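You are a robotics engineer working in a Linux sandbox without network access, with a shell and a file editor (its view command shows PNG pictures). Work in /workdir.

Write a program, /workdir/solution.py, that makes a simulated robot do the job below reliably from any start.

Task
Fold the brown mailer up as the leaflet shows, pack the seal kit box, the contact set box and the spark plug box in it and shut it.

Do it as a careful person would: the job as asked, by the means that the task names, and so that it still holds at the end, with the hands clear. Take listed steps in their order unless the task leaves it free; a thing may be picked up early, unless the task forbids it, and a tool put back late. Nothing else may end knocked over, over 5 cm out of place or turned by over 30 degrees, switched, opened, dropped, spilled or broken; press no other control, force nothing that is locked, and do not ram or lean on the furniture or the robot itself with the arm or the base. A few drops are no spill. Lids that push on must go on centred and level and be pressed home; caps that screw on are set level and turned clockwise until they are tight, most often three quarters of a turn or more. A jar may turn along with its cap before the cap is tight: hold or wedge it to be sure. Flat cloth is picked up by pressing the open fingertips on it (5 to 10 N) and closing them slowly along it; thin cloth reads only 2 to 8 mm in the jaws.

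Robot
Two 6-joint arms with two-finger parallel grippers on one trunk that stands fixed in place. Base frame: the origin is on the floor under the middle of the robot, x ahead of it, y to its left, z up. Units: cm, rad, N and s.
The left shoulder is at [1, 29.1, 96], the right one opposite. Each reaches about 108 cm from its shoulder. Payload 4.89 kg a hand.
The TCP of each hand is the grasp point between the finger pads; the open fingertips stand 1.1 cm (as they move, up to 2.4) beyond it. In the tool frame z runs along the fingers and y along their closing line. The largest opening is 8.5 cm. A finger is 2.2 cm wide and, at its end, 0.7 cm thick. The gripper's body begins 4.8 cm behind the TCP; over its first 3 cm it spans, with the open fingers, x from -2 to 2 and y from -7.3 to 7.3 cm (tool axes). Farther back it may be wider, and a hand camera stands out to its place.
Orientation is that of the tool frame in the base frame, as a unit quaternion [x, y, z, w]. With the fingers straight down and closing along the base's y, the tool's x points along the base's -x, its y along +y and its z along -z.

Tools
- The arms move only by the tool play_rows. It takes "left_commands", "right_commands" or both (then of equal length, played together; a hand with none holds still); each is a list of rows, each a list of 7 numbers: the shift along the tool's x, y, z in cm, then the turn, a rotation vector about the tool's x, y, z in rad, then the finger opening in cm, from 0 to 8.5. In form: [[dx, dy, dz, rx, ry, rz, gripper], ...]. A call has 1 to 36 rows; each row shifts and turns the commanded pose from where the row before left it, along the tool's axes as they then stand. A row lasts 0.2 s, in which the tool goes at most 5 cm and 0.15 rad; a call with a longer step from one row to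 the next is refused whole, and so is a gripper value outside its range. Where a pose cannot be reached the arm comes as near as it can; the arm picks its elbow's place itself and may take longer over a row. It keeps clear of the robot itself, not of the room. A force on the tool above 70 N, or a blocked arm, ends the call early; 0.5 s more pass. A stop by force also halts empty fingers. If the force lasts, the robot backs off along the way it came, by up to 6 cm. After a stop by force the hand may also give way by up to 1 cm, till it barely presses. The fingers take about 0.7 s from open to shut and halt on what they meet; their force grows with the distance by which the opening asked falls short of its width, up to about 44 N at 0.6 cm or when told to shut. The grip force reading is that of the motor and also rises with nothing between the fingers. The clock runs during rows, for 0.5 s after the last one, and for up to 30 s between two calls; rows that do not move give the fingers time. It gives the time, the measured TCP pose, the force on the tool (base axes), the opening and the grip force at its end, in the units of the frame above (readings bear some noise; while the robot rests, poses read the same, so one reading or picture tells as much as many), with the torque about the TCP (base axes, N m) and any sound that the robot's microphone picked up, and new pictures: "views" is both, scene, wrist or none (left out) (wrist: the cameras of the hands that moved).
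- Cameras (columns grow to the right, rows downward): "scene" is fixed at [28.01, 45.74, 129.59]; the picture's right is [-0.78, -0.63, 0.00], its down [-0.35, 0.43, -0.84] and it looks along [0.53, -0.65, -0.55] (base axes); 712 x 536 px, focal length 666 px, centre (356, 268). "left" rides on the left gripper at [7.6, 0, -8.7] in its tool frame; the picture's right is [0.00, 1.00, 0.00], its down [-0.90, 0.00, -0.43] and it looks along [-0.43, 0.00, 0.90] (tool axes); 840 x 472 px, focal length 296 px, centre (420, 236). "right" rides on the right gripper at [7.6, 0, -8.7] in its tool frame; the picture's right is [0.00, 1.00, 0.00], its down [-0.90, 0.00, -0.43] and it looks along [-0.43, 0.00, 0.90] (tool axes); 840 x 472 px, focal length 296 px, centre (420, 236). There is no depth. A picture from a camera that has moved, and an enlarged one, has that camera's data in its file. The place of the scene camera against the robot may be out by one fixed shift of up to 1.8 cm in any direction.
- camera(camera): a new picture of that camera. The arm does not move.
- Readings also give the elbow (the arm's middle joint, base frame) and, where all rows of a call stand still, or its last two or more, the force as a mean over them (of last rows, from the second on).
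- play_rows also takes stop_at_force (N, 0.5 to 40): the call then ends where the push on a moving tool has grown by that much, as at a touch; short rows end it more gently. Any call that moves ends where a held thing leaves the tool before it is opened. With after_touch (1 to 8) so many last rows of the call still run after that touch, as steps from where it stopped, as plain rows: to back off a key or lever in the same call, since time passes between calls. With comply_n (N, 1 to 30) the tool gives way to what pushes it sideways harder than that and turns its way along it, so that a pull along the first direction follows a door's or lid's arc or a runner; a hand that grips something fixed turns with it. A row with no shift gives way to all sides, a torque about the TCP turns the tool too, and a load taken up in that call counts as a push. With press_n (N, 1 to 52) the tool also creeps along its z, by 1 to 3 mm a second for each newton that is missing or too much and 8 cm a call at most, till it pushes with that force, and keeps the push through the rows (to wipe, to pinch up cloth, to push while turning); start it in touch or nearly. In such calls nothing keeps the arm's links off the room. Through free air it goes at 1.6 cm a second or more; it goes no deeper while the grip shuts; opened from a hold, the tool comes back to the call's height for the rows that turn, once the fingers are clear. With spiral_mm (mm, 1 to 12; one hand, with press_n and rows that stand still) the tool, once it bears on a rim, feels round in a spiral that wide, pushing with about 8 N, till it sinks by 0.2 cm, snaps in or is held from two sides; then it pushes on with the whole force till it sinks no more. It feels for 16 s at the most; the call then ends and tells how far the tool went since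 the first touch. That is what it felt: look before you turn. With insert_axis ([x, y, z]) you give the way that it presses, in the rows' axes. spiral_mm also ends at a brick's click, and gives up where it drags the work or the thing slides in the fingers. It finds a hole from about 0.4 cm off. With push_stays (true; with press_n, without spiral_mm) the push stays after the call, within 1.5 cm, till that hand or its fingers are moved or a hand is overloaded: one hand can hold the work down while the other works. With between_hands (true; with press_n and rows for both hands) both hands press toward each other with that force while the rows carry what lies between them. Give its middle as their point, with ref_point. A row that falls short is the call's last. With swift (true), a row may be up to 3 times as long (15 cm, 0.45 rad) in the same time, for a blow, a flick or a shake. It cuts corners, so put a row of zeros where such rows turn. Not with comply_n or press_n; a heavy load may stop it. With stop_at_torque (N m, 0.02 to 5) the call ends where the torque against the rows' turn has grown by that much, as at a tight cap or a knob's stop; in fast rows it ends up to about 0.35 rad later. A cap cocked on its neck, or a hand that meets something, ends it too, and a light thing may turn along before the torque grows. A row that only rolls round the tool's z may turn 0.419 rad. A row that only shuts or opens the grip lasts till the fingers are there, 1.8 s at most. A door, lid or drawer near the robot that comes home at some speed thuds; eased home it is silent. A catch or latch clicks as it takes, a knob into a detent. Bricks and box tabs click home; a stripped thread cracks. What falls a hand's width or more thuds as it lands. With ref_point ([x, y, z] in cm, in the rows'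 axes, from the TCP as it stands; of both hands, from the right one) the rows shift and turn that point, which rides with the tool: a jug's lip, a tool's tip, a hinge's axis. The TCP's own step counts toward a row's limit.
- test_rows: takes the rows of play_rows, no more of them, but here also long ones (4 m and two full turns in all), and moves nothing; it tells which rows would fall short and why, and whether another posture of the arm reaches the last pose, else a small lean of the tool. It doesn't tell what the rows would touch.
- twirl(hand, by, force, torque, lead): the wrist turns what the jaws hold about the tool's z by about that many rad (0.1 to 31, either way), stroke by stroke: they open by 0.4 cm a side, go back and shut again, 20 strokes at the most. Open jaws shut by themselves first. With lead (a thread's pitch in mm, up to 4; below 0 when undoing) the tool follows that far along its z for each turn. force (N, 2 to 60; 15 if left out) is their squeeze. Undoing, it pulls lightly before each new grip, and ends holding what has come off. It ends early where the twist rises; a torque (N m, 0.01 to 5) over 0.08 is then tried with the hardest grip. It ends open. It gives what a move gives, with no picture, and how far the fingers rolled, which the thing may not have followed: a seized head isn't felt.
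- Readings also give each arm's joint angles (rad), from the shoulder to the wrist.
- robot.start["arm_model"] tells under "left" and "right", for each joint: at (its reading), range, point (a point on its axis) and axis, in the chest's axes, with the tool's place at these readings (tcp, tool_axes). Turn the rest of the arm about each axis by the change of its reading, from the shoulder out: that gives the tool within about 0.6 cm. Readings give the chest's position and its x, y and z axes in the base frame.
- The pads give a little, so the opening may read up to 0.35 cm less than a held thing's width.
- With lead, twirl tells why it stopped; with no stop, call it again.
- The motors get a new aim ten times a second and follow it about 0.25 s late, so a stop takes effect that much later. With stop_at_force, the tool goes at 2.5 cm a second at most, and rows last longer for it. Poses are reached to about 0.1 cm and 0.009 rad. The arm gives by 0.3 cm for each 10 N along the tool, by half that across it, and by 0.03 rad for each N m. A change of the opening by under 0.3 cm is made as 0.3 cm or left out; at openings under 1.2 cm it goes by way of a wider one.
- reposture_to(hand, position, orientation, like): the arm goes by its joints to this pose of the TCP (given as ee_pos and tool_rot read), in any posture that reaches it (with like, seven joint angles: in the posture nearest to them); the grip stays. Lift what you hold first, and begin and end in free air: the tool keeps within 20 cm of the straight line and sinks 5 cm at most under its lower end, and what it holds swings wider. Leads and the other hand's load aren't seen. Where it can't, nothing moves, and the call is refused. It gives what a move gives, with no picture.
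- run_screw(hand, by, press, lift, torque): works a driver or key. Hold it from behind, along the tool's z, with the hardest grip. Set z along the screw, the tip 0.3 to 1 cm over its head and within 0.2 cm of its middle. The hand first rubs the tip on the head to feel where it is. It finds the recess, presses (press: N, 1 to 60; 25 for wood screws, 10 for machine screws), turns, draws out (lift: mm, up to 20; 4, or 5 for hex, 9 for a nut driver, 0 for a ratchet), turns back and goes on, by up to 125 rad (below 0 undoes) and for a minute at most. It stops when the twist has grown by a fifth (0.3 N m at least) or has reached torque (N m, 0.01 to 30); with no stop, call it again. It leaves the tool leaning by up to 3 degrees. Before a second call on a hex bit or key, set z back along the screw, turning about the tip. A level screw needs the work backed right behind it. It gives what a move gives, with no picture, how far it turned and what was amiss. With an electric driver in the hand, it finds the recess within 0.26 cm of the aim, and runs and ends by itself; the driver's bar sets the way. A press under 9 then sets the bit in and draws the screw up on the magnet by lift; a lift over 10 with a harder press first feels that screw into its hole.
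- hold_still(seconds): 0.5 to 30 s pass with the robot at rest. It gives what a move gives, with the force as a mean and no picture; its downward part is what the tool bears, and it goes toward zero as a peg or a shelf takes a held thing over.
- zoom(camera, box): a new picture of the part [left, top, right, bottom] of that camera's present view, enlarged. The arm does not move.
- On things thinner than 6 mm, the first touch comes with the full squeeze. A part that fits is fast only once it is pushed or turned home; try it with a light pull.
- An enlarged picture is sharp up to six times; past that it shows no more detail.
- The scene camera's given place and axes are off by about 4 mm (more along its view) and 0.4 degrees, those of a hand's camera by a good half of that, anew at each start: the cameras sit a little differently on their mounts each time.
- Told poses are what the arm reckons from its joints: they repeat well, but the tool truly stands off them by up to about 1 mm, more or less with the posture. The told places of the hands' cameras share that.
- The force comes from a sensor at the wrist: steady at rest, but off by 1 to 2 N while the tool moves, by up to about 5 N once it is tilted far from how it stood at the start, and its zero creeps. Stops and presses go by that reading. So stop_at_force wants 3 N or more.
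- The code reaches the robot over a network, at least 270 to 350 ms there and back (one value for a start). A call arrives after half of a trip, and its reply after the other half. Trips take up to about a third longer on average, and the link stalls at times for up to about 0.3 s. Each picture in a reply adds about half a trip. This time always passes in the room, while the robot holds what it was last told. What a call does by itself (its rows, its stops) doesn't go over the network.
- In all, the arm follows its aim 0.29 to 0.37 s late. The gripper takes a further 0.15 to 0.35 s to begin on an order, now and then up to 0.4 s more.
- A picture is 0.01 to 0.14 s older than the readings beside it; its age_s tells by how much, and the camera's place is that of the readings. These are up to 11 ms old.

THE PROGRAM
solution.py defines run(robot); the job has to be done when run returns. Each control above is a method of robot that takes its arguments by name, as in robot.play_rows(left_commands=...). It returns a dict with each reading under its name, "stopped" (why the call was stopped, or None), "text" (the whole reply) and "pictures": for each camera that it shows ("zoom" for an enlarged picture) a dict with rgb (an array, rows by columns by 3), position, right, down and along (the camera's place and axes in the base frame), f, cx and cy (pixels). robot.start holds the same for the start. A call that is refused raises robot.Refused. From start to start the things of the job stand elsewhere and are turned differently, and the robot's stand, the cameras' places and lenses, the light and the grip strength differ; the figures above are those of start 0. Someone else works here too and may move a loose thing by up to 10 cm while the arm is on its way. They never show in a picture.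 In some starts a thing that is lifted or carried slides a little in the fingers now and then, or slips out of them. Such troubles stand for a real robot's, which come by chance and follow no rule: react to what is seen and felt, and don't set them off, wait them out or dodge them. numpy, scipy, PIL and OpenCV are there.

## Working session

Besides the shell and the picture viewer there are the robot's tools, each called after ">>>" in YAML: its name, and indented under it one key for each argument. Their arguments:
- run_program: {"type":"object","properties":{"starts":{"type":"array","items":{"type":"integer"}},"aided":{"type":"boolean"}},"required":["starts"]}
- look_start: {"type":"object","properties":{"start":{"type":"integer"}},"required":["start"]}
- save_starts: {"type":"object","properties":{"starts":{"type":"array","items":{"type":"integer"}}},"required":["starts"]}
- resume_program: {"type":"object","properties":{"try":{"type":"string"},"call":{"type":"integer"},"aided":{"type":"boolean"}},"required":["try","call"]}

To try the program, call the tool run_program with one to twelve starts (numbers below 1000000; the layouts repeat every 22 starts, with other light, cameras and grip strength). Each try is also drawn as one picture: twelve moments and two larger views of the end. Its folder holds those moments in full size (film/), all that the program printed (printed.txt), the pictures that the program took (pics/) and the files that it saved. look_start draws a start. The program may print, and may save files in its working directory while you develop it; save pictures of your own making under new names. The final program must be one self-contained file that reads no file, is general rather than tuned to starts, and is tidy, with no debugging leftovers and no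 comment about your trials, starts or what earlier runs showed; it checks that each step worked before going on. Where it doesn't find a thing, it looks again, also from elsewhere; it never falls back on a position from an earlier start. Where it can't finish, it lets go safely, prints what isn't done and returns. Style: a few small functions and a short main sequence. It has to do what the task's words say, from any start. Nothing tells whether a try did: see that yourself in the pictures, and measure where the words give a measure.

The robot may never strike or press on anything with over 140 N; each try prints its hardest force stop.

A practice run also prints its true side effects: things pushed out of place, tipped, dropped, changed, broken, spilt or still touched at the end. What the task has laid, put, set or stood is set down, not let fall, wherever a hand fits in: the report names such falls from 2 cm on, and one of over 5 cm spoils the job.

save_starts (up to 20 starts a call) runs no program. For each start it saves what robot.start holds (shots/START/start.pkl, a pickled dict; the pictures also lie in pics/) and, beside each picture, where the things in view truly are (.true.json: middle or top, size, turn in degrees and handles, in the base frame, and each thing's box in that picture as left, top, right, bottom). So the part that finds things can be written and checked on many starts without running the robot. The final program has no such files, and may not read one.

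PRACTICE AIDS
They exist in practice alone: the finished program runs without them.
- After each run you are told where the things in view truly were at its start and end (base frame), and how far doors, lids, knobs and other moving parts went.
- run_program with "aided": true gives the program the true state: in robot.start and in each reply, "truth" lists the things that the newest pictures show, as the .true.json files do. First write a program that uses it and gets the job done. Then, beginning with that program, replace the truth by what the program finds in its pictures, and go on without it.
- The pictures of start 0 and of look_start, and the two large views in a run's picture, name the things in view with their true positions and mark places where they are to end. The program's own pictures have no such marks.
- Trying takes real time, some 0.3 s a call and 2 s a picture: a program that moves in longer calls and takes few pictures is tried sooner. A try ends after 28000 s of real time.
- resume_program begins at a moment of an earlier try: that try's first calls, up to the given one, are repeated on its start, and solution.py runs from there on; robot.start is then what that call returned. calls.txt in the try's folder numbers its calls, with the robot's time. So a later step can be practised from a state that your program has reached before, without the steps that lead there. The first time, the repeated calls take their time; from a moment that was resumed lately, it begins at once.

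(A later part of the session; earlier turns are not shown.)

>>> run_program:
  starts: [6,9,11,0,8,10,12,15]
  aided: true

```text
start 6: the program ran to its end; ended at 699 s after 294 calls; force stops 0; side effects: none; picture: runs/039_start6/film.png
truly, at the start (base frame, cm): brown mailer middle [74.7, 1.3, 74.1], turned -55.0 degrees; seal kit box middle [96.1, -19.3, 74.9], turned -147.0 degrees; brown mailer inside top [75.0, 1.6, 74.3], turned -55.0 degrees; contact set box middle [67.7, -22.6, 74.9], turned 134.0 degrees; spark plug box middle [86.7, 38.3, 75.1], turned -31.0 degrees; brown mailer left inner wall middle [63.7, 17.0, 74.1], turned to 0.0 degrees (shut 90.0, open 0.0); brown mailer left wall top middle [65.6, 14.4, 74.1], turned to 0.0 degrees (shut 90.0, open 0.0); brown mailer left back ear middle [74.7, 16.0, 74.1], turned to 0.0 degrees (shut 90.0, open 0.0); brown mailer left outer wall middle [67.4, 11.8, 74.1], turned to -0.0 degrees (shut 90.0, open 0.0); brown mailer left lid wing middle [82.5, 19.9, 74.1], turned to 0.0 degrees (shut 90.0, open 0.0); brown mailer left front ear middle [60.9, 6.3, 74.1], turned to -0.0 degrees (shut 90.0, open 0.0); brown mailer back wall middle [81.7, 6.2, 74.1], turned to -0.0 degrees (shut 90.0, open 0.0); brown mailer front wall middle [67.7, -3.5, 74.1], turned to 0.0 degrees (shut 90.0, open 0.0); brown mailer lid middle [88.6, 11.0, 74.1], turned to -0.0 degrees (shut 90.0, open 0.0); brown mailer right front ear middle [74.6, -13.3, 74.1], turned to -0.0 degrees (shut 90.0, open 0.0); brown mailer tuck flap middle [95.2, 15.6, 74.1], turned to -0.0 degrees (shut 90.0, open 0.0)
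truly, at the end (base frame, cm): brown mailer right wall top middle [64.9, -8.1, 79.9], turned to 93.8 degrees (shut 90.0, open 0.0); brown mailer left wall top middle [65.7, 10.9, 79.9], turned to 93.0 degrees (shut 90.0, open 0.0); brown mailer right lid wing middle [64.9, -7.4, 77.7], turned to 88.9 degrees (shut 90.0, open 0.0); brown mailer right outer wall middle [64.9, -8.5, 77.1], turned to 89.5 degrees (shut 90.0, open 0.0); brown mailer left lid wing middle [65.7, 10.1, 77.7], turned to 88.9 degrees (shut 90.0, open 0.0); brown mailer left outer wall middle [65.8, 11.2, 77.1], turned to 89.5 degrees (shut 90.0, open 0.0); brown mailer right inner wall middle [64.9, -7.8, 77.1], turned to 85.5 degrees (shut 90.0, open 0.0); brown mailer left inner wall middle [65.7, 10.5, 77.1], turned to 86.3 degrees (shut 90.0, open 0.0); brown mailer lid middle [65.4, 1.4, 79.8], turned to 90.0 degrees (shut 90.0, open 0.0); brown mailer tuck flap middle [59.9, 1.6, 77.1], turned to 89.6 degrees (shut 90.0, open 0.0); brown mailer front wall middle [59.6, 1.6, 77.0], turned to 89.1 degrees (shut 90.0, open 0.0); brown mailer back wall middle [70.9, 1.1, 77.1], turned to 91.3 degrees (shut 90.0, open 0.0)
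truly, parts that move: brown mailer left inner wall turns from 90 (shut) to 0 (open) degrees: 0 at the start, 0 to 110.6 on the way, 86.3 at the end; brown mailer left wall top turns from 90 (shut) to 0 (open) degrees: 0 at the start, -0.1 to 93 on the way, 93 at the end; brown mailer left back ear turns from 90 (shut) to 0 (open) degrees: 0 at the start, -69.1 to 172 on the way, 89.5 at the end; brown mailer left outer wall turns from 90 (shut) to 0 (open) degrees: -0 at the start, -0 to 90.6 on the way, 89.5 at the end; brown mailer left lid wing turns from 90 (shut) to 0 (open) degrees: 0 at the start, -0.8 to 99.5 on the way, 88.9 at the end; brown mailer left front ear turns from 90 (shut) to 0 (open) degrees: -0 at the start, -72.4 to 172 on the way, 89.5 at the end; brown mailer back wall turns from 90 (shut) to 0 (open) degrees: -0 at the start, -0 to 158.4 on the way, 91.3 at the end; brown mailer front wall turns from 90 (shut) to 0 (open) degrees: 0 at the start, -0.1 to 159.7 on the way, 89.1 at the end
roll the right wall in till its tabs click: the side wall is not between the jaws
The mailer is folded, packed and shut.

start 9: the program ran to its end; ended at 636 s after 265 calls; force stops 0; side effects: none; picture: runs/039_start9/film.png
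truly, at the start (base frame, cm): brown mailer middle [75.5, 4.8, 74.1], turned -85.0 degrees; seal kit box middle [96.0, -23.9, 74.9], turned 172.0 degrees; brown mailer inside top [75.9, 4.8, 74.3], turned -85.0 degrees; contact set box middle [85.1, -23.4, 74.9], turned 92.0 degrees; spark plug box middle [91.4, 25.4, 75.1], turned -6.0 degrees; brown mailer right inner wall middle [77.0, -14.3, 74.1], turned to 0.0 degrees (shut 90.0, open 0.0); brown mailer right wall top middle [76.8, -11.2, 74.1], turned to 0.0 degrees (shut 90.0, open 0.0); brown mailer left front ear middle [66.1, 16.0, 74.1], turned to -0.0 degrees (shut 90.0, open 0.0); brown mailer left inner wall middle [73.9, 23.9, 74.1], turned to 0.0 degrees (shut 90.0, open 0.0); brown mailer right front ear middle [68.1, -7.9, 74.1], turned to -0.0 degrees (shut 90.0, open 0.0); brown mailer left wall top middle [74.2, 20.7, 74.1], turned to 0.0 degrees (shut 90.0, open 0.0); brown mailer right outer wall middle [76.5, -7.9, 74.1], turned to -0.0 degrees (shut 90.0, open 0.0); brown mailer left outer wall middle [74.5, 17.5, 74.1], turned to -0.0 degrees (shut 90.0, open 0.0); brown mailer right back ear middle [84.9, -6.5, 74.1], turned to 0.0 degrees (shut 90.0, open 0.0); brown mailer left back ear middle [82.9, 17.4, 74.1], turned to 0.0 degrees (shut 90.0, open 0.0); brown mailer front wall middle [67.0, 4.1, 74.1], turned to 0.0 degrees (shut 90.0, open 0.0)
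truly, at the end (base frame, cm): brown mailer right wall top middle [66.8, -5.8, 79.9], turned to 93.8 degrees (shut 90.0, open 0.0); brown mailer left wall top middle [66.2, 13.2, 79.9], turned to 93.5 degrees (shut 90.0, open 0.0); brown mailer right lid wing middle [66.8, -5.0, 77.8], turned to 88.9 degrees (shut 90.0, open 0.0); brown mailer left lid wing middle [66.1, 12.4, 77.8], turned to 88.9 degrees (shut 90.0, open 0.0); brown mailer right outer wall middle [66.9, -6.1, 77.1], turned to 89.5 degrees (shut 90.0, open 0.0); brown mailer left outer wall middle [66.1, 13.6, 77.1], turned to 89.5 degrees (shut 90.0, open 0.0); brown mailer right inner wall middle [66.8, -5.4, 77.1], turned to 85.5 degrees (shut 90.0, open 0.0); brown mailer left inner wall middle [66.2, 12.8, 77.1], turned to 85.8 degrees (shut 90.0, open 0.0); brown mailer lid middle [66.5, 3.7, 79.9], turned to 89.4 degrees (shut 90.0, open 0.0); brown mailer tuck flap middle [61.1, 3.5, 77.3], turned to 90.2 degrees (shut 90.0, open 0.0); brown mailer front wall middle [60.8, 3.5, 77.0], turned to 89.1 degrees (shut 90.0, open 0.0); brown mailer back wall middle [72.1, 3.9, 77.1], turned to 91.3 degrees (shut 90.0, open 0.0)
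truly, parts that move: brown mailer right inner wall turns from 90 (shut) to 0 (open) degrees: 0 at the start, 0 to 107.2 on the way, 85.5 at the end; brown mailer right wall top turns from 90 (shut) to 0 (open) degrees: 0 at the start, 0 to 98.7 on the way, 93.8 at the end; brown mailer left front ear turns from 90 (shut) to 0 (open) degrees: -0 at the start, -73 to 172 on the way, 89.5 at the end; brown mailer left inner wall turns from 90 (shut) to 0 (open) degrees: 0 at the start, 0 to 110.6 on the way, 85.8 at the end; brown mailer right front ear turns from 90 (shut) to 0 (open) degrees: -0 at the start, -74 to 170.5 on the way, 89.5 at the end; brown mailer left wall top turns from 90 (shut) to 0 (open) degrees: 0 at the start, 0 to 95 on the way, 93.5 at the end; brown mailer right outer wall turns from 90 (shut) to 0 (open) degrees: -0 at the start, -0 to 90.5 on the way, 89.5 at the end; brown mailer left outer wall turns from 90 (shut) to 0 (open) degrees: -0 at the start, -0 to 90.5 on the way, 89.5 at the end
The mailer is folded, packed and shut.

start 11: the program ran to its end; ended at 670 s after 278 calls; force stops 0; side effects: none; picture: runs/039_start11/film.png
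truly, at the start (base frame, cm): brown mailer middle [77.8, -3.0, 74.1], turned -89.0 degrees; seal kit box middle [72.8, -33.5, 74.9], turned 2.0 degrees; brown mailer inside top [78.2, -3.0, 74.3], turned -89.0 degrees; contact set box middle [73.0, -46.8, 74.9], turned -42.0 degrees; spark plug box middle [80.5, 23.1, 75.1], turned 132.0 degrees; brown mailer right front ear middle [69.6, -15.1, 74.1], turned to -0.0 degrees (shut 90.0, open 0.0); brown mailer right inner wall middle [78.1, -22.2, 74.1], turned to 0.0 degrees (shut 90.0, open 0.0); brown mailer left front ear middle [69.2, 8.8, 74.1], turned to -0.0 degrees (shut 90.0, open 0.0); brown mailer right wall top middle [78.0, -19.0, 74.1], turned to 0.0 degrees (shut 90.0, open 0.0); brown mailer right outer wall middle [78.0, -15.8, 74.1], turned to -0.0 degrees (shut 90.0, open 0.0); brown mailer left inner wall middle [77.5, 16.1, 74.1], turned to 0.0 degrees (shut 90.0, open 0.0); brown mailer left wall top middle [77.6, 13.0, 74.1], turned to 0.0 degrees (shut 90.0, open 0.0); brown mailer front wall middle [69.3, -3.2, 74.1], turned to 0.0 degrees (shut 90.0, open 0.0); brown mailer left outer wall middle [77.6, 9.7, 74.1], turned to -0.0 degrees (shut 90.0, open 0.0)
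truly, at the end (base frame, cm): brown mailer right wall top middle [65.9, -11.7, 79.9], turned to 93.8 degrees (shut 90.0, open 0.0); brown mailer left wall top middle [65.9, 7.3, 79.9], turned to 93.4 degrees (shut 90.0, open 0.0); brown mailer right outer wall middle [65.9, -12.0, 77.1], turned to 89.5 degrees (shut 90.0, open 0.0); brown mailer right lid wing middle [65.9, -10.9, 77.6], turned to 88.9 degrees (shut 90.0, open 0.0); brown mailer left outer wall middle [65.9, 7.7, 77.1], turned to 89.5 degrees (shut 90.0, open 0.0); brown mailer left lid wing middle [65.9, 6.6, 77.6], turned to 88.9 degrees (shut 90.0, open 0.0); brown mailer right inner wall middle [65.9, -11.3, 77.1], turned to 85.5 degrees (shut 90.0, open 0.0); brown mailer left inner wall middle [65.9, 7.0, 77.1], turned to 85.9 degrees (shut 90.0, open 0.0); brown mailer lid middle [65.9, -2.2, 79.7], turned to 90.8 degrees (shut 90.0, open 0.0); brown mailer front wall middle [60.2, -2.2, 77.0], turned to 89.1 degrees (shut 90.0, open 0.0); brown mailer tuck flap middle [60.5, -2.2, 77.0], turned to 88.7 degrees (shut 90.0, open 0.0); brown mailer back wall middle [71.4, -2.2, 77.1], turned to 91.3 degrees (shut 90.0, open 0.0)
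truly, parts that move: brown mailer right front ear turns from 90 (shut) to 0 (open) degrees: -0 at the start, -73 to 172 on the way, 89.5 at the end; brown mailer right inner wall turns from 90 (shut) to 0 (open) degrees: 0 at the start, 0 to 107.1 on the way, 85.5 at the end; brown mailer left front ear turns from 90 (shut) to 0 (open) degrees: -0 at the start, -73 to 172 on the way, 89.5 at the end; brown mailer right wall top turns from 90 (shut) to 0 (open) degrees: 0 at the start, 0 to 98.2 on the way, 93.8 at the end; brown mailer right outer wall turns from 90 (shut) to 0 (open) degrees: -0 at the start, -0 to 90.4 on the way, 89.5 at the end; brown mailer left inner wall turns from 90 (shut) to 0 (open) degrees: 0 at the start, 0 to 111 on the way, 85.9 at the end; brown mailer left wall top turns from 90 (shut) to 0 (open) degrees: 0 at the start, 0 to 95 on the way, 93.4 at the end; brown mailer front wall turns from 90 (shut) to 0 (open) degrees: 0 at the start, -1.4 to 159.6 on the way, 89.1 at the end
The mailer is folded, packed and shut.

start 0: the program ran to its end; ended at 683 s after 292 calls; force stops 0; side effects: none; picture: runs/039_start0/film.png
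truly, at the start (base frame, cm): brown mailer middle [67.4, -10.3, 74.1], turned -86.0 degrees; seal kit box middle [81.0, -29.7, 74.9], turned 86.0 degrees; brown mailer inside top [67.8, -10.3, 74.3], turned -86.0 degrees; contact set box middle [88.4, -34.7, 74.9], turned -65.0 degrees; spark plug box middle [85.9, 17.5, 75.1], turned -126.0 degrees; brown mailer right front ear middle [59.7, -22.8, 74.1], turned to -0.0 degrees (shut 90.0, open 0.0); brown mailer left front ear middle [58.2, 1.1, 74.1], turned to -0.0 degrees (shut 90.0, open 0.0); brown mailer right inner wall middle [68.6, -29.4, 74.1], turned to 0.0 degrees (shut 90.0, open 0.0); brown mailer left inner wall middle [66.1, 8.8, 74.1], turned to 0.0 degrees (shut 90.0, open 0.0); brown mailer right wall top middle [68.4, -26.2, 74.1], turned to 0.0 degrees (shut 90.0, open 0.0); brown mailer left wall top middle [66.3, 5.7, 74.1], turned to 0.0 degrees (shut 90.0, open 0.0); brown mailer left outer wall middle [66.6, 2.4, 74.1], turned to -0.0 degrees (shut 90.0, open 0.0); brown mailer right outer wall middle [68.2, -23.0, 74.1], turned to -0.0 degrees (shut 90.0, open 0.0); brown mailer front wall middle [58.9, -10.8, 74.1], turned to 0.0 degrees (shut 90.0, open 0.0); brown mailer left back ear middle [75.0, 2.2, 74.1], turned to 0.0 degrees (shut 90.0, open 0.0); brown mailer right back ear middle [76.5, -21.7, 74.1], turned to 0.0 degrees (shut 90.0, open 0.0)
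truly, at the end (base frame, cm): brown mailer right wall top middle [66.6, -13.2, 79.9], turned to 93.8 degrees (shut 90.0, open 0.0); brown mailer left wall top middle [66.4, 5.8, 79.9], turned to 93.5 degrees (shut 90.0, open 0.0); brown mailer right outer wall middle [66.7, -13.6, 77.1], turned to 89.5 degrees (shut 90.0, open 0.0); brown mailer right lid wing middle [66.6, -12.5, 77.6], turned to 88.9 degrees (shut 90.0, open 0.0); brown mailer left outer wall middle [66.4, 6.1, 77.1], turned to 89.5 degrees (shut 90.0, open 0.0); brown mailer left lid wing middle [66.4, 5.0, 77.6], turned to 88.9 degrees (shut 90.0, open 0.0); brown mailer right inner wall middle [66.6, -12.9, 77.1], turned to 85.5 degrees (shut 90.0, open 0.0); brown mailer left inner wall middle [66.4, 5.4, 77.1], turned to 85.8 degrees (shut 90.0, open 0.0); brown mailer lid middle [66.5, -3.7, 79.7], turned to 90.8 degrees (shut 90.0, open 0.0); brown mailer front wall middle [60.8, -3.8, 77.0], turned to 89.1 degrees (shut 90.0, open 0.0); brown mailer tuck flap middle [61.1, -3.8, 77.0], turned to 88.8 degrees (shut 90.0, open 0.0); brown mailer back wall middle [72.1, -3.6, 77.1], turned to 91.3 degrees (shut 90.0, open 0.0)
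truly, parts that move: brown mailer right front ear turns from 90 (shut) to 0 (open) degrees: -0 at the start, -73.2 to 170.2 on the way, 89.5 at the end; brown mailer left front ear turns from 90 (shut) to 0 (open) degrees: -0 at the start, -73.2 to 172 on the way, 89.5 at the end; brown mailer right inner wall turns from 90 (shut) to 0 (open) degrees: 0 at the start, 0 to 108 on the way, 85.5 at the end; brown mailer left inner wall turns from 90 (shut) to 0 (open) degrees: 0 at the start, 0 to 110.6 on the way, 85.8 at the end; brown mailer right wall top turns from 90 (shut) to 0 (open) degrees: 0 at the start, -0.5 to 98 on the way, 93.8 at the end; brown mailer left wall top turns from 90 (shut) to 0 (open) degrees: 0 at the start, -0.2 to 95 on the way, 93.5 at the end; brown mailer left outer wall turns from 90 (shut) to 0 (open) degrees: -0 at the start, -0 to 90.6 on the way, 89.5 at the end; brown mailer right outer wall turns from 90 (shut) to 0 (open) degrees: -0 at the start, -0 to 90.5 on the way, 89.5 at the end
pack the boxes: the contact set box is not between the jaws
The mailer is folded, packed and shut.

start 8: the program ran to its end; ended at 647 s after 279 calls; force stops 0; side effects: none; picture: runs/039_start8/film.png
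truly, at the start (base frame, cm): brown mailer middle [65.1, 5.0, 74.1], turned -99.0 degrees; seal kit box middle [76.4, -31.3, 74.9], turned -173.0 degrees; brown mailer inside top [65.5, 4.9, 74.3], turned -99.0 degrees; contact set box middle [100.3, -20.1, 74.9], turned -178.0 degrees; spark plug box middle [76.5, 36.6, 75.1], turned -56.0 degrees; brown mailer left inner wall middle [67.9, 23.9, 74.1], turned to 0.0 degrees (shut 90.0, open 0.0); brown mailer right inner wall middle [62.2, -14.0, 74.1], turned to 0.0 degrees (shut 90.0, open 0.0); brown mailer left wall top middle [67.5, 20.8, 74.1], turned to 0.0 degrees (shut 90.0, open 0.0); brown mailer left outer wall middle [67.0, 17.6, 74.1], turned to -0.0 degrees (shut 90.0, open 0.0); brown mailer right wall top middle [62.7, -10.9, 74.1], turned to 0.0 degrees (shut 90.0, open 0.0); brown mailer left front ear middle [58.5, 18.1, 74.1], turned to -0.0 degrees (shut 90.0, open 0.0); brown mailer left back ear middle [75.2, 15.5, 74.1], turned to 0.0 degrees (shut 90.0, open 0.0); brown mailer right outer wall middle [63.1, -7.7, 74.1], turned to -0.0 degrees (shut 90.0, open 0.0); brown mailer right back ear middle [71.6, -8.2, 74.1], turned to 0.0 degrees (shut 90.0, open 0.0); brown mailer right front ear middle [54.9, -5.6, 74.1], turned to -0.0 degrees (shut 90.0, open 0.0); brown mailer left lid wing middle [83.5, 13.1, 74.1], turned to 0.0 degrees (shut 90.0, open 0.0)
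truly, at the end (base frame, cm): brown mailer right wall top middle [62.6, -5.8, 79.9], turned to 93.8 degrees (shut 90.0, open 0.0); brown mailer left wall top middle [63.6, 13.2, 79.9], turned to 93.4 degrees (shut 90.0, open 0.0); brown mailer right outer wall middle [62.6, -6.1, 77.1], turned to 89.5 degrees (shut 90.0, open 0.0); brown mailer right lid wing middle [62.6, -5.0, 77.6], turned to 88.9 degrees (shut 90.0, open 0.0); brown mailer left outer wall middle [63.7, 13.6, 77.1], turned to 89.5 degrees (shut 90.0, open 0.0); brown mailer left lid wing middle [63.6, 12.4, 77.6], turned to 88.9 degrees (shut 90.0, open 0.0); brown mailer right inner wall middle [62.6, -5.4, 77.1], turned to 85.5 degrees (shut 90.0, open 0.0); brown mailer left inner wall middle [63.6, 12.8, 77.1], turned to 85.8 degrees (shut 90.0, open 0.0); brown mailer lid middle [63.1, 3.7, 79.7], turned to 91.1 degrees (shut 90.0, open 0.0); brown mailer front wall middle [57.4, 4.0, 77.0], turned to 89.1 degrees (shut 90.0, open 0.0); brown mailer tuck flap middle [57.7, 4.0, 76.9], turned to 88.5 degrees (shut 90.0, open 0.0); brown mailer back wall middle [68.7, 3.4, 77.1], turned to 91.3 degrees (shut 90.0, open 0.0)
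truly, parts that move: brown mailer left inner wall turns from 90 (shut) to 0 (open) degrees: 0 at the start, 0 to 111.6 on the way, 85.8 at the end; brown mailer right inner wall turns from 90 (shut) to 0 (open) degrees: 0 at the start, 0 to 108 on the way, 85.5 at the end; brown mailer left wall top turns from 90 (shut) to 0 (open) degrees: 0 at the start, 0 to 95 on the way, 93.4 at the end; brown mailer left outer wall turns from 90 (shut) to 0 (open) degrees: -0 at the start, -0 to 90.5 on the way, 89.5 at the end; brown mailer right wall top turns from 90 (shut) to 0 (open) degrees: 0 at the start, 0 to 98.9 on the way, 93.8 at the end; brown mailer left front ear turns from 90 (shut) to 0 (open) degrees: -0 at the start, -72 to 172 on the way, 89.5 at the end; brown mailer left back ear turns from 90 (shut) to 0 (open) degrees: 0 at the start, -68.6 to 172 on the way, 89.5 at the end; brown mailer right outer wall turns from 90 (shut) to 0 (open) degrees: -0 at the start, -0 to 90.4 on the way, 89.5 at the end
pack the boxes: stopped in row 8 (left hand): the held thing left the tool; the commanded pose is now the measured one
The mailer is folded, packed and shut.

start 10: the program ran to its end; ended at 664 s after 280 calls; force stops 0; side effects: none; picture: runs/039_start10/film.png
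truly, at the start (base frame, cm): brown mailer middle [75.7, -7.6, 74.1], turned -69.0 degrees; seal kit box middle [67.7, -30.0, 74.9], turned -95.0 degrees; brown mailer inside top [76.0, -7.5, 74.3], turned -69.0 degrees; contact set box middle [94.2, -25.1, 74.9], turned -40.0 degrees; spark plug box middle [97.9, 22.2, 75.1], turned 155.0 degrees; brown mailer right front ear middle [72.0, -21.8, 74.1], turned to -0.0 degrees (shut 90.0, open 0.0); brown mailer right inner wall middle [82.4, -25.6, 74.1], turned to 0.0 degrees (shut 90.0, open 0.0); brown mailer right wall top middle [81.3, -22.6, 74.1], turned to 0.0 degrees (shut 90.0, open 0.0); brown mailer right outer wall middle [80.2, -19.6, 74.1], turned to -0.0 degrees (shut 90.0, open 0.0); brown mailer left inner wall middle [68.9, 10.3, 74.1], turned to 0.0 degrees (shut 90.0, open 0.0); brown mailer front wall middle [67.7, -10.6, 74.1], turned to 0.0 degrees (shut 90.0, open 0.0); brown mailer left wall top middle [70.1, 7.3, 74.1], turned to 0.0 degrees (shut 90.0, open 0.0); brown mailer left front ear middle [63.6, 0.6, 74.1], turned to -0.0 degrees (shut 90.0, open 0.0); brown mailer left outer wall middle [71.2, 4.3, 74.1], turned to -0.0 degrees (shut 90.0, open 0.0); brown mailer right back ear middle [87.8, -15.9, 74.1], turned to 0.0 degrees (shut 90.0, open 0.0); brown mailer left back ear middle [79.3, 6.5, 74.1], turned to 0.0 degrees (shut 90.0, open 0.0)
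truly, at the end (base frame, cm): brown mailer right wall top middle [66.2, -13.5, 79.9], turned to 93.8 degrees (shut 90.0, open 0.0); brown mailer left wall top middle [65.6, 5.6, 79.9], turned to 93.6 degrees (shut 90.0, open 0.0); brown mailer right outer wall middle [66.2, -13.8, 77.1], turned to 89.5 degrees (shut 90.0, open 0.0); brown mailer right lid wing middle [66.2, -12.7, 77.6], turned to 88.9 degrees (shut 90.0, open 0.0); brown mailer left outer wall middle [65.6, 5.9, 77.1], turned to 89.5 degrees (shut 90.0, open 0.0); brown mailer left lid wing middle [65.7, 4.8, 77.6], turned to 88.9 degrees (shut 90.0, open 0.0); brown mailer right inner wall middle [66.2, -13.1, 77.1], turned to 85.5 degrees (shut 90.0, open 0.0); brown mailer left inner wall middle [65.6, 5.2, 77.1], turned to 85.7 degrees (shut 90.0, open 0.0); brown mailer lid middle [65.9, -3.9, 79.7], turned to 90.8 degrees (shut 90.0, open 0.0); brown mailer front wall middle [60.2, -4.1, 77.0], turned to 89.1 degrees (shut 90.0, open 0.0); brown mailer tuck flap middle [60.5, -4.1, 77.0], turned to 88.8 degrees (shut 90.0, open 0.0); brown mailer back wall middle [71.5, -3.8, 77.1], turned to 91.3 degrees (shut 90.0, open 0.0)
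truly, parts that move: brown mailer right front ear turns from 90 (shut) to 0 (open) degrees: -0 at the start, -72.9 to 171 on the way, 89.5 at the end; brown mailer right inner wall turns from 90 (shut) to 0 (open) degrees: 0 at the start, 0 to 107.5 on the way, 85.5 at the end; brown mailer right wall top turns from 90 (shut) to 0 (open) degrees: 0 at the start, 0 to 98 on the way, 93.8 at the end; brown mailer right outer wall turns from 90 (shut) to 0 (open) degrees: -0 at the start, -0 to 90.4 on the way, 89.5 at the end; brown mailer left inner wall turns from 90 (shut) to 0 (open) degrees: 0 at the start, 0 to 110.2 on the way, 85.7 at the end; brown mailer front wall turns from 90 (shut) to 0 (open) degrees: 0 at the start, -0.1 to 159.5 on the way, 89.1 at the end; brown mailer left wall top turns from 90 (shut) to 0 (open) degrees: 0 at the start, 0 to 95.3 on the way, 93.6 at the end; brown mailer left front ear turns from 90 (shut) to 0 (open) degrees: -0 at the start, -72.6 to 172 on the way, 89.5 at the end
The mailer is folded, packed and shut.

start 12: the program ran to its end; ended at 642 s after 269 calls; force stops 0; side effects: none; picture: runs/039_start12/film.png
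truly, at the start (base frame, cm): brown mailer middle [74.2, -10.7, 74.1], turned -80.0 degrees; seal kit box middle [86.4, -39.6, 74.9], turned 149.0 degrees; brown mailer inside top [74.6, -10.6, 74.3], turned -80.0 degrees; contact set box middle [75.9, -40.8, 74.9], turned -27.0 degrees; spark plug box middle [90.7, 19.3, 75.1], turned -165.0 degrees; brown mailer right front ear middle [68.1, -24.0, 74.1], turned to -0.0 degrees (shut 90.0, open 0.0); brown mailer right inner wall middle [77.6, -29.6, 74.1], turned to 0.0 degrees (shut 90.0, open 0.0); brown mailer right wall top middle [77.1, -26.5, 74.1], turned to 0.0 degrees (shut 90.0, open 0.0); brown mailer right outer wall middle [76.5, -23.3, 74.1], turned to -0.0 degrees (shut 90.0, open 0.0); brown mailer front wall middle [65.9, -12.2, 74.1], turned to 0.0 degrees (shut 90.0, open 0.0); brown mailer left front ear middle [63.9, -0.4, 74.1], turned to -0.0 degrees (shut 90.0, open 0.0); brown mailer left inner wall middle [70.9, 8.1, 74.1], turned to 0.0 degrees (shut 90.0, open 0.0); brown mailer right back ear middle [84.6, -21.0, 74.1], turned to 0.0 degrees (shut 90.0, open 0.0); brown mailer left wall top middle [71.4, 5.0, 74.1], turned to 0.0 degrees (shut 90.0, open 0.0); brown mailer left outer wall middle [72.0, 1.8, 74.1], turned to -0.0 degrees (shut 90.0, open 0.0); brown mailer back wall middle [82.7, -9.2, 74.1], turned to -0.0 degrees (shut 90.0, open 0.0)
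truly, at the end (base frame, cm): brown mailer right wall top middle [66.5, -13.1, 79.9], turned to 93.7 degrees (shut 90.0, open 0.0); brown mailer left wall top middle [66.2, 5.9, 79.9], turned to 93.0 degrees (shut 90.0, open 0.0); brown mailer right outer wall middle [66.6, -13.4, 77.1], turned to 89.5 degrees (shut 90.0, open 0.0); brown mailer right lid wing middle [66.6, -12.3, 77.6], turned to 88.9 degrees (shut 90.0, open 0.0); brown mailer left outer wall middle [66.2, 6.3, 77.1], turned to 89.5 degrees (shut 90.0, open 0.0); brown mailer left lid wing middle [66.3, 5.2, 77.6], turned to 88.9 degrees (shut 90.0, open 0.0); brown mailer right inner wall middle [66.5, -12.7, 77.1], turned to 85.5 degrees (shut 90.0, open 0.0); brown mailer left inner wall middle [66.2, 5.6, 77.1], turned to 86.3 degrees (shut 90.0, open 0.0); brown mailer lid middle [66.4, -3.6, 79.7], turned to 91.1 degrees (shut 90.0, open 0.0); brown mailer front wall middle [60.7, -3.7, 77.0], turned to 89.1 degrees (shut 90.0, open 0.0); brown mailer tuck flap middle [61.0, -3.7, 76.9], turned to 88.5 degrees (shut 90.0, open 0.0); brown mailer back wall middle [72.0, -3.5, 77.1], turned to 91.3 degrees (shut 90.0, open 0.0)
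truly, parts that move: brown mailer right front ear turns from 90 (shut) to 0 (open) degrees: -0 at the start, -74.6 to 170.6 on the way, 89.5 at the end; brown mailer right inner wall turns from 90 (shut) to 0 (open) degrees: 0 at the start, 0 to 108.7 on the way, 85.5 at the end; brown mailer right wall top turns from 90 (shut) to 0 (open) degrees: 0 at the start, -0.6 to 98.1 on the way, 93.7 at the end; brown mailer right outer wall turns from 90 (shut) to 0 (open) degrees: -0 at the start, -0 to 90.5 on the way, 89.5 at the end; brown mailer front wall turns from 90 (shut) to 0 (open) degrees: 0 at the start, -1 to 160 on the way, 89.1 at the end; brown mailer left front ear turns from 90 (shut) to 0 (open) degrees: -0 at the start, -72.9 to 172 on the way, 89.5 at the end; brown mailer left inner wall turns from 90 (shut) to 0 (open) degrees: 0 at the start, 0 to 110.7 on the way, 86.3 at the end; brown mailer right back ear turns from 90 (shut) to 0 (open) degrees: 0 at the start, -67.3 to 163.5 on the way, 89.5 at the end
pack the boxes: the spark plug box is not where it was
pack the boxes: the spark plug box is not where it was
The mailer is folded, packed and shut.

start 15: the program ran to its end; ended at 606 s after 252 calls; force stops 0; side effects: none; picture: runs/039_start15/film.png
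truly, at the start (base frame, cm): brown mailer middle [57.5, -0.3, 74.1], turned -85.0 degrees; seal kit box middle [70.7, -26.9, 74.9], turned -168.0 degrees; brown mailer inside top [57.9, -0.3, 74.3], turned -85.0 degrees; contact set box middle [84.6, -20.4, 74.9], turned -82.0 degrees; spark plug box middle [74.5, 34.0, 75.1], turned 170.0 degrees; brown mailer left lid wing middle [73.6, 11.9, 74.1], turned to 0.0 degrees (shut 90.0, open 0.0); brown mailer left back ear middle [64.9, 12.3, 74.1], turned to 0.0 degrees (shut 90.0, open 0.0); brown mailer left inner wall middle [55.9, 18.8, 74.1], turned to 0.0 degrees (shut 90.0, open 0.0); brown mailer left wall top middle [56.2, 15.6, 74.1], turned to 0.0 degrees (shut 90.0, open 0.0); brown mailer right inner wall middle [59.1, -19.4, 74.1], turned to 0.0 degrees (shut 90.0, open 0.0); brown mailer left outer wall middle [56.4, 12.4, 74.1], turned to -0.0 degrees (shut 90.0, open 0.0); brown mailer right wall top middle [58.8, -16.3, 74.1], turned to 0.0 degrees (shut 90.0, open 0.0); brown mailer right outer wall middle [58.6, -13.1, 74.1], turned to -0.0 degrees (shut 90.0, open 0.0); brown mailer lid middle [74.4, 1.1, 74.1], turned to -0.0 degrees (shut 90.0, open 0.0); brown mailer right front ear middle [50.1, -13.0, 74.1], turned to -0.0 degrees (shut 90.0, open 0.0); brown mailer back wall middle [66.0, 0.4, 74.1], turned to -0.0 degrees (shut 90.0, open 0.0)
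truly, at the end (base frame, cm): brown mailer right wall top middle [62.5, -7.1, 79.9], turned to 93.8 degrees (shut 90.0, open 0.0); brown mailer left wall top middle [62.0, 11.9, 79.9], turned to 93.4 degrees (shut 90.0, open 0.0); brown mailer right outer wall middle [62.5, -7.5, 77.1], turned to 89.5 degrees (shut 90.0, open 0.0); brown mailer right lid wing middle [62.5, -6.4, 77.6], turned to 88.9 degrees (shut 90.0, open 0.0); brown mailer left outer wall middle [62.0, 12.2, 77.1], turned to 89.5 degrees (shut 90.0, open 0.0); brown mailer left lid wing middle [62.1, 11.1, 77.6], turned to 88.9 degrees (shut 90.0, open 0.0); brown mailer right inner wall middle [62.5, -6.8, 77.1], turned to 85.5 degrees (shut 90.0, open 0.0); brown mailer left inner wall middle [62.0, 11.5, 77.1], turned to 85.8 degrees (shut 90.0, open 0.0); brown mailer lid middle [62.3, 2.4, 79.7], turned to 91.2 degrees (shut 90.0, open 0.0); brown mailer front wall middle [56.6, 2.2, 77.0], turned to 89.2 degrees (shut 90.0, open 0.0); brown mailer tuck flap middle [56.9, 2.2, 76.9], turned to 88.3 degrees (shut 90.0, open 0.0); brown mailer back wall middle [67.9, 2.5, 77.1], turned to 91.2 degrees (shut 90.0, open 0.0)
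truly, parts that move: brown mailer left lid wing turns from 90 (shut) to 0 (open) degrees: 0 at the start, -0.3 to 95.9 on the way, 88.9 at the end; brown mailer left back ear turns from 90 (shut) to 0 (open) degrees: 0 at the start, -67.3 to 172 on the way, 89.5 at the end; brown mailer left inner wall turns from 90 (shut) to 0 (open) degrees: 0 at the start, 0 to 110.8 on the way, 85.8 at the end; brown mailer left wall top turns from 90 (shut) to 0 (open) degrees: 0 at the start, 0 to 95 on the way, 93.4 at the end; brown mailer right inner wall turns from 90 (shut) to 0 (open) degrees: 0 at the start, 0 to 107.1 on the way, 85.5 at the end; brown mailer left outer wall turns from 90 (shut) to 0 (open) degrees: -0 at the start, -0 to 90.5 on the way, 89.5 at the end; brown mailer right wall top turns from 90 (shut) to 0 (open) degrees: 0 at the start, 0 to 98 on the way, 93.8 at the end; brown mailer right outer wall turns from 90 (shut) to 0 (open) degrees: -0 at the start, -0 to 90.5 on the way, 89.5 at the end
The mailer is folded, packed and shut.
```

```bash
cd /workdir; ls runs | tail -20; wc -l dev/f/*.py
```

```text
033_start20
034_start20
035_start20
036_start14
036_start2
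037_start14
038_start11
038_start3
038_start4
038_start6
038_start7
038_start9
039_start0
039_start10
039_start11
039_start12
039_start15
039_start6
039_start8
039_start9
  162 dev/f/a_model.py
  120 dev/f/b_arms.py
  273 dev/f/c_vision.py
  194 dev/f/d_fold.py
  257 dev/f/e_pack.py
   88 dev/f/f_lid.py
  182 dev/f/g_main.py
   94 dev/f/z_log.py
    6 dev/f/z_res.py
   27 dev/f/z_state.py
   28 dev/f/z_truth.py
 1431 total
```

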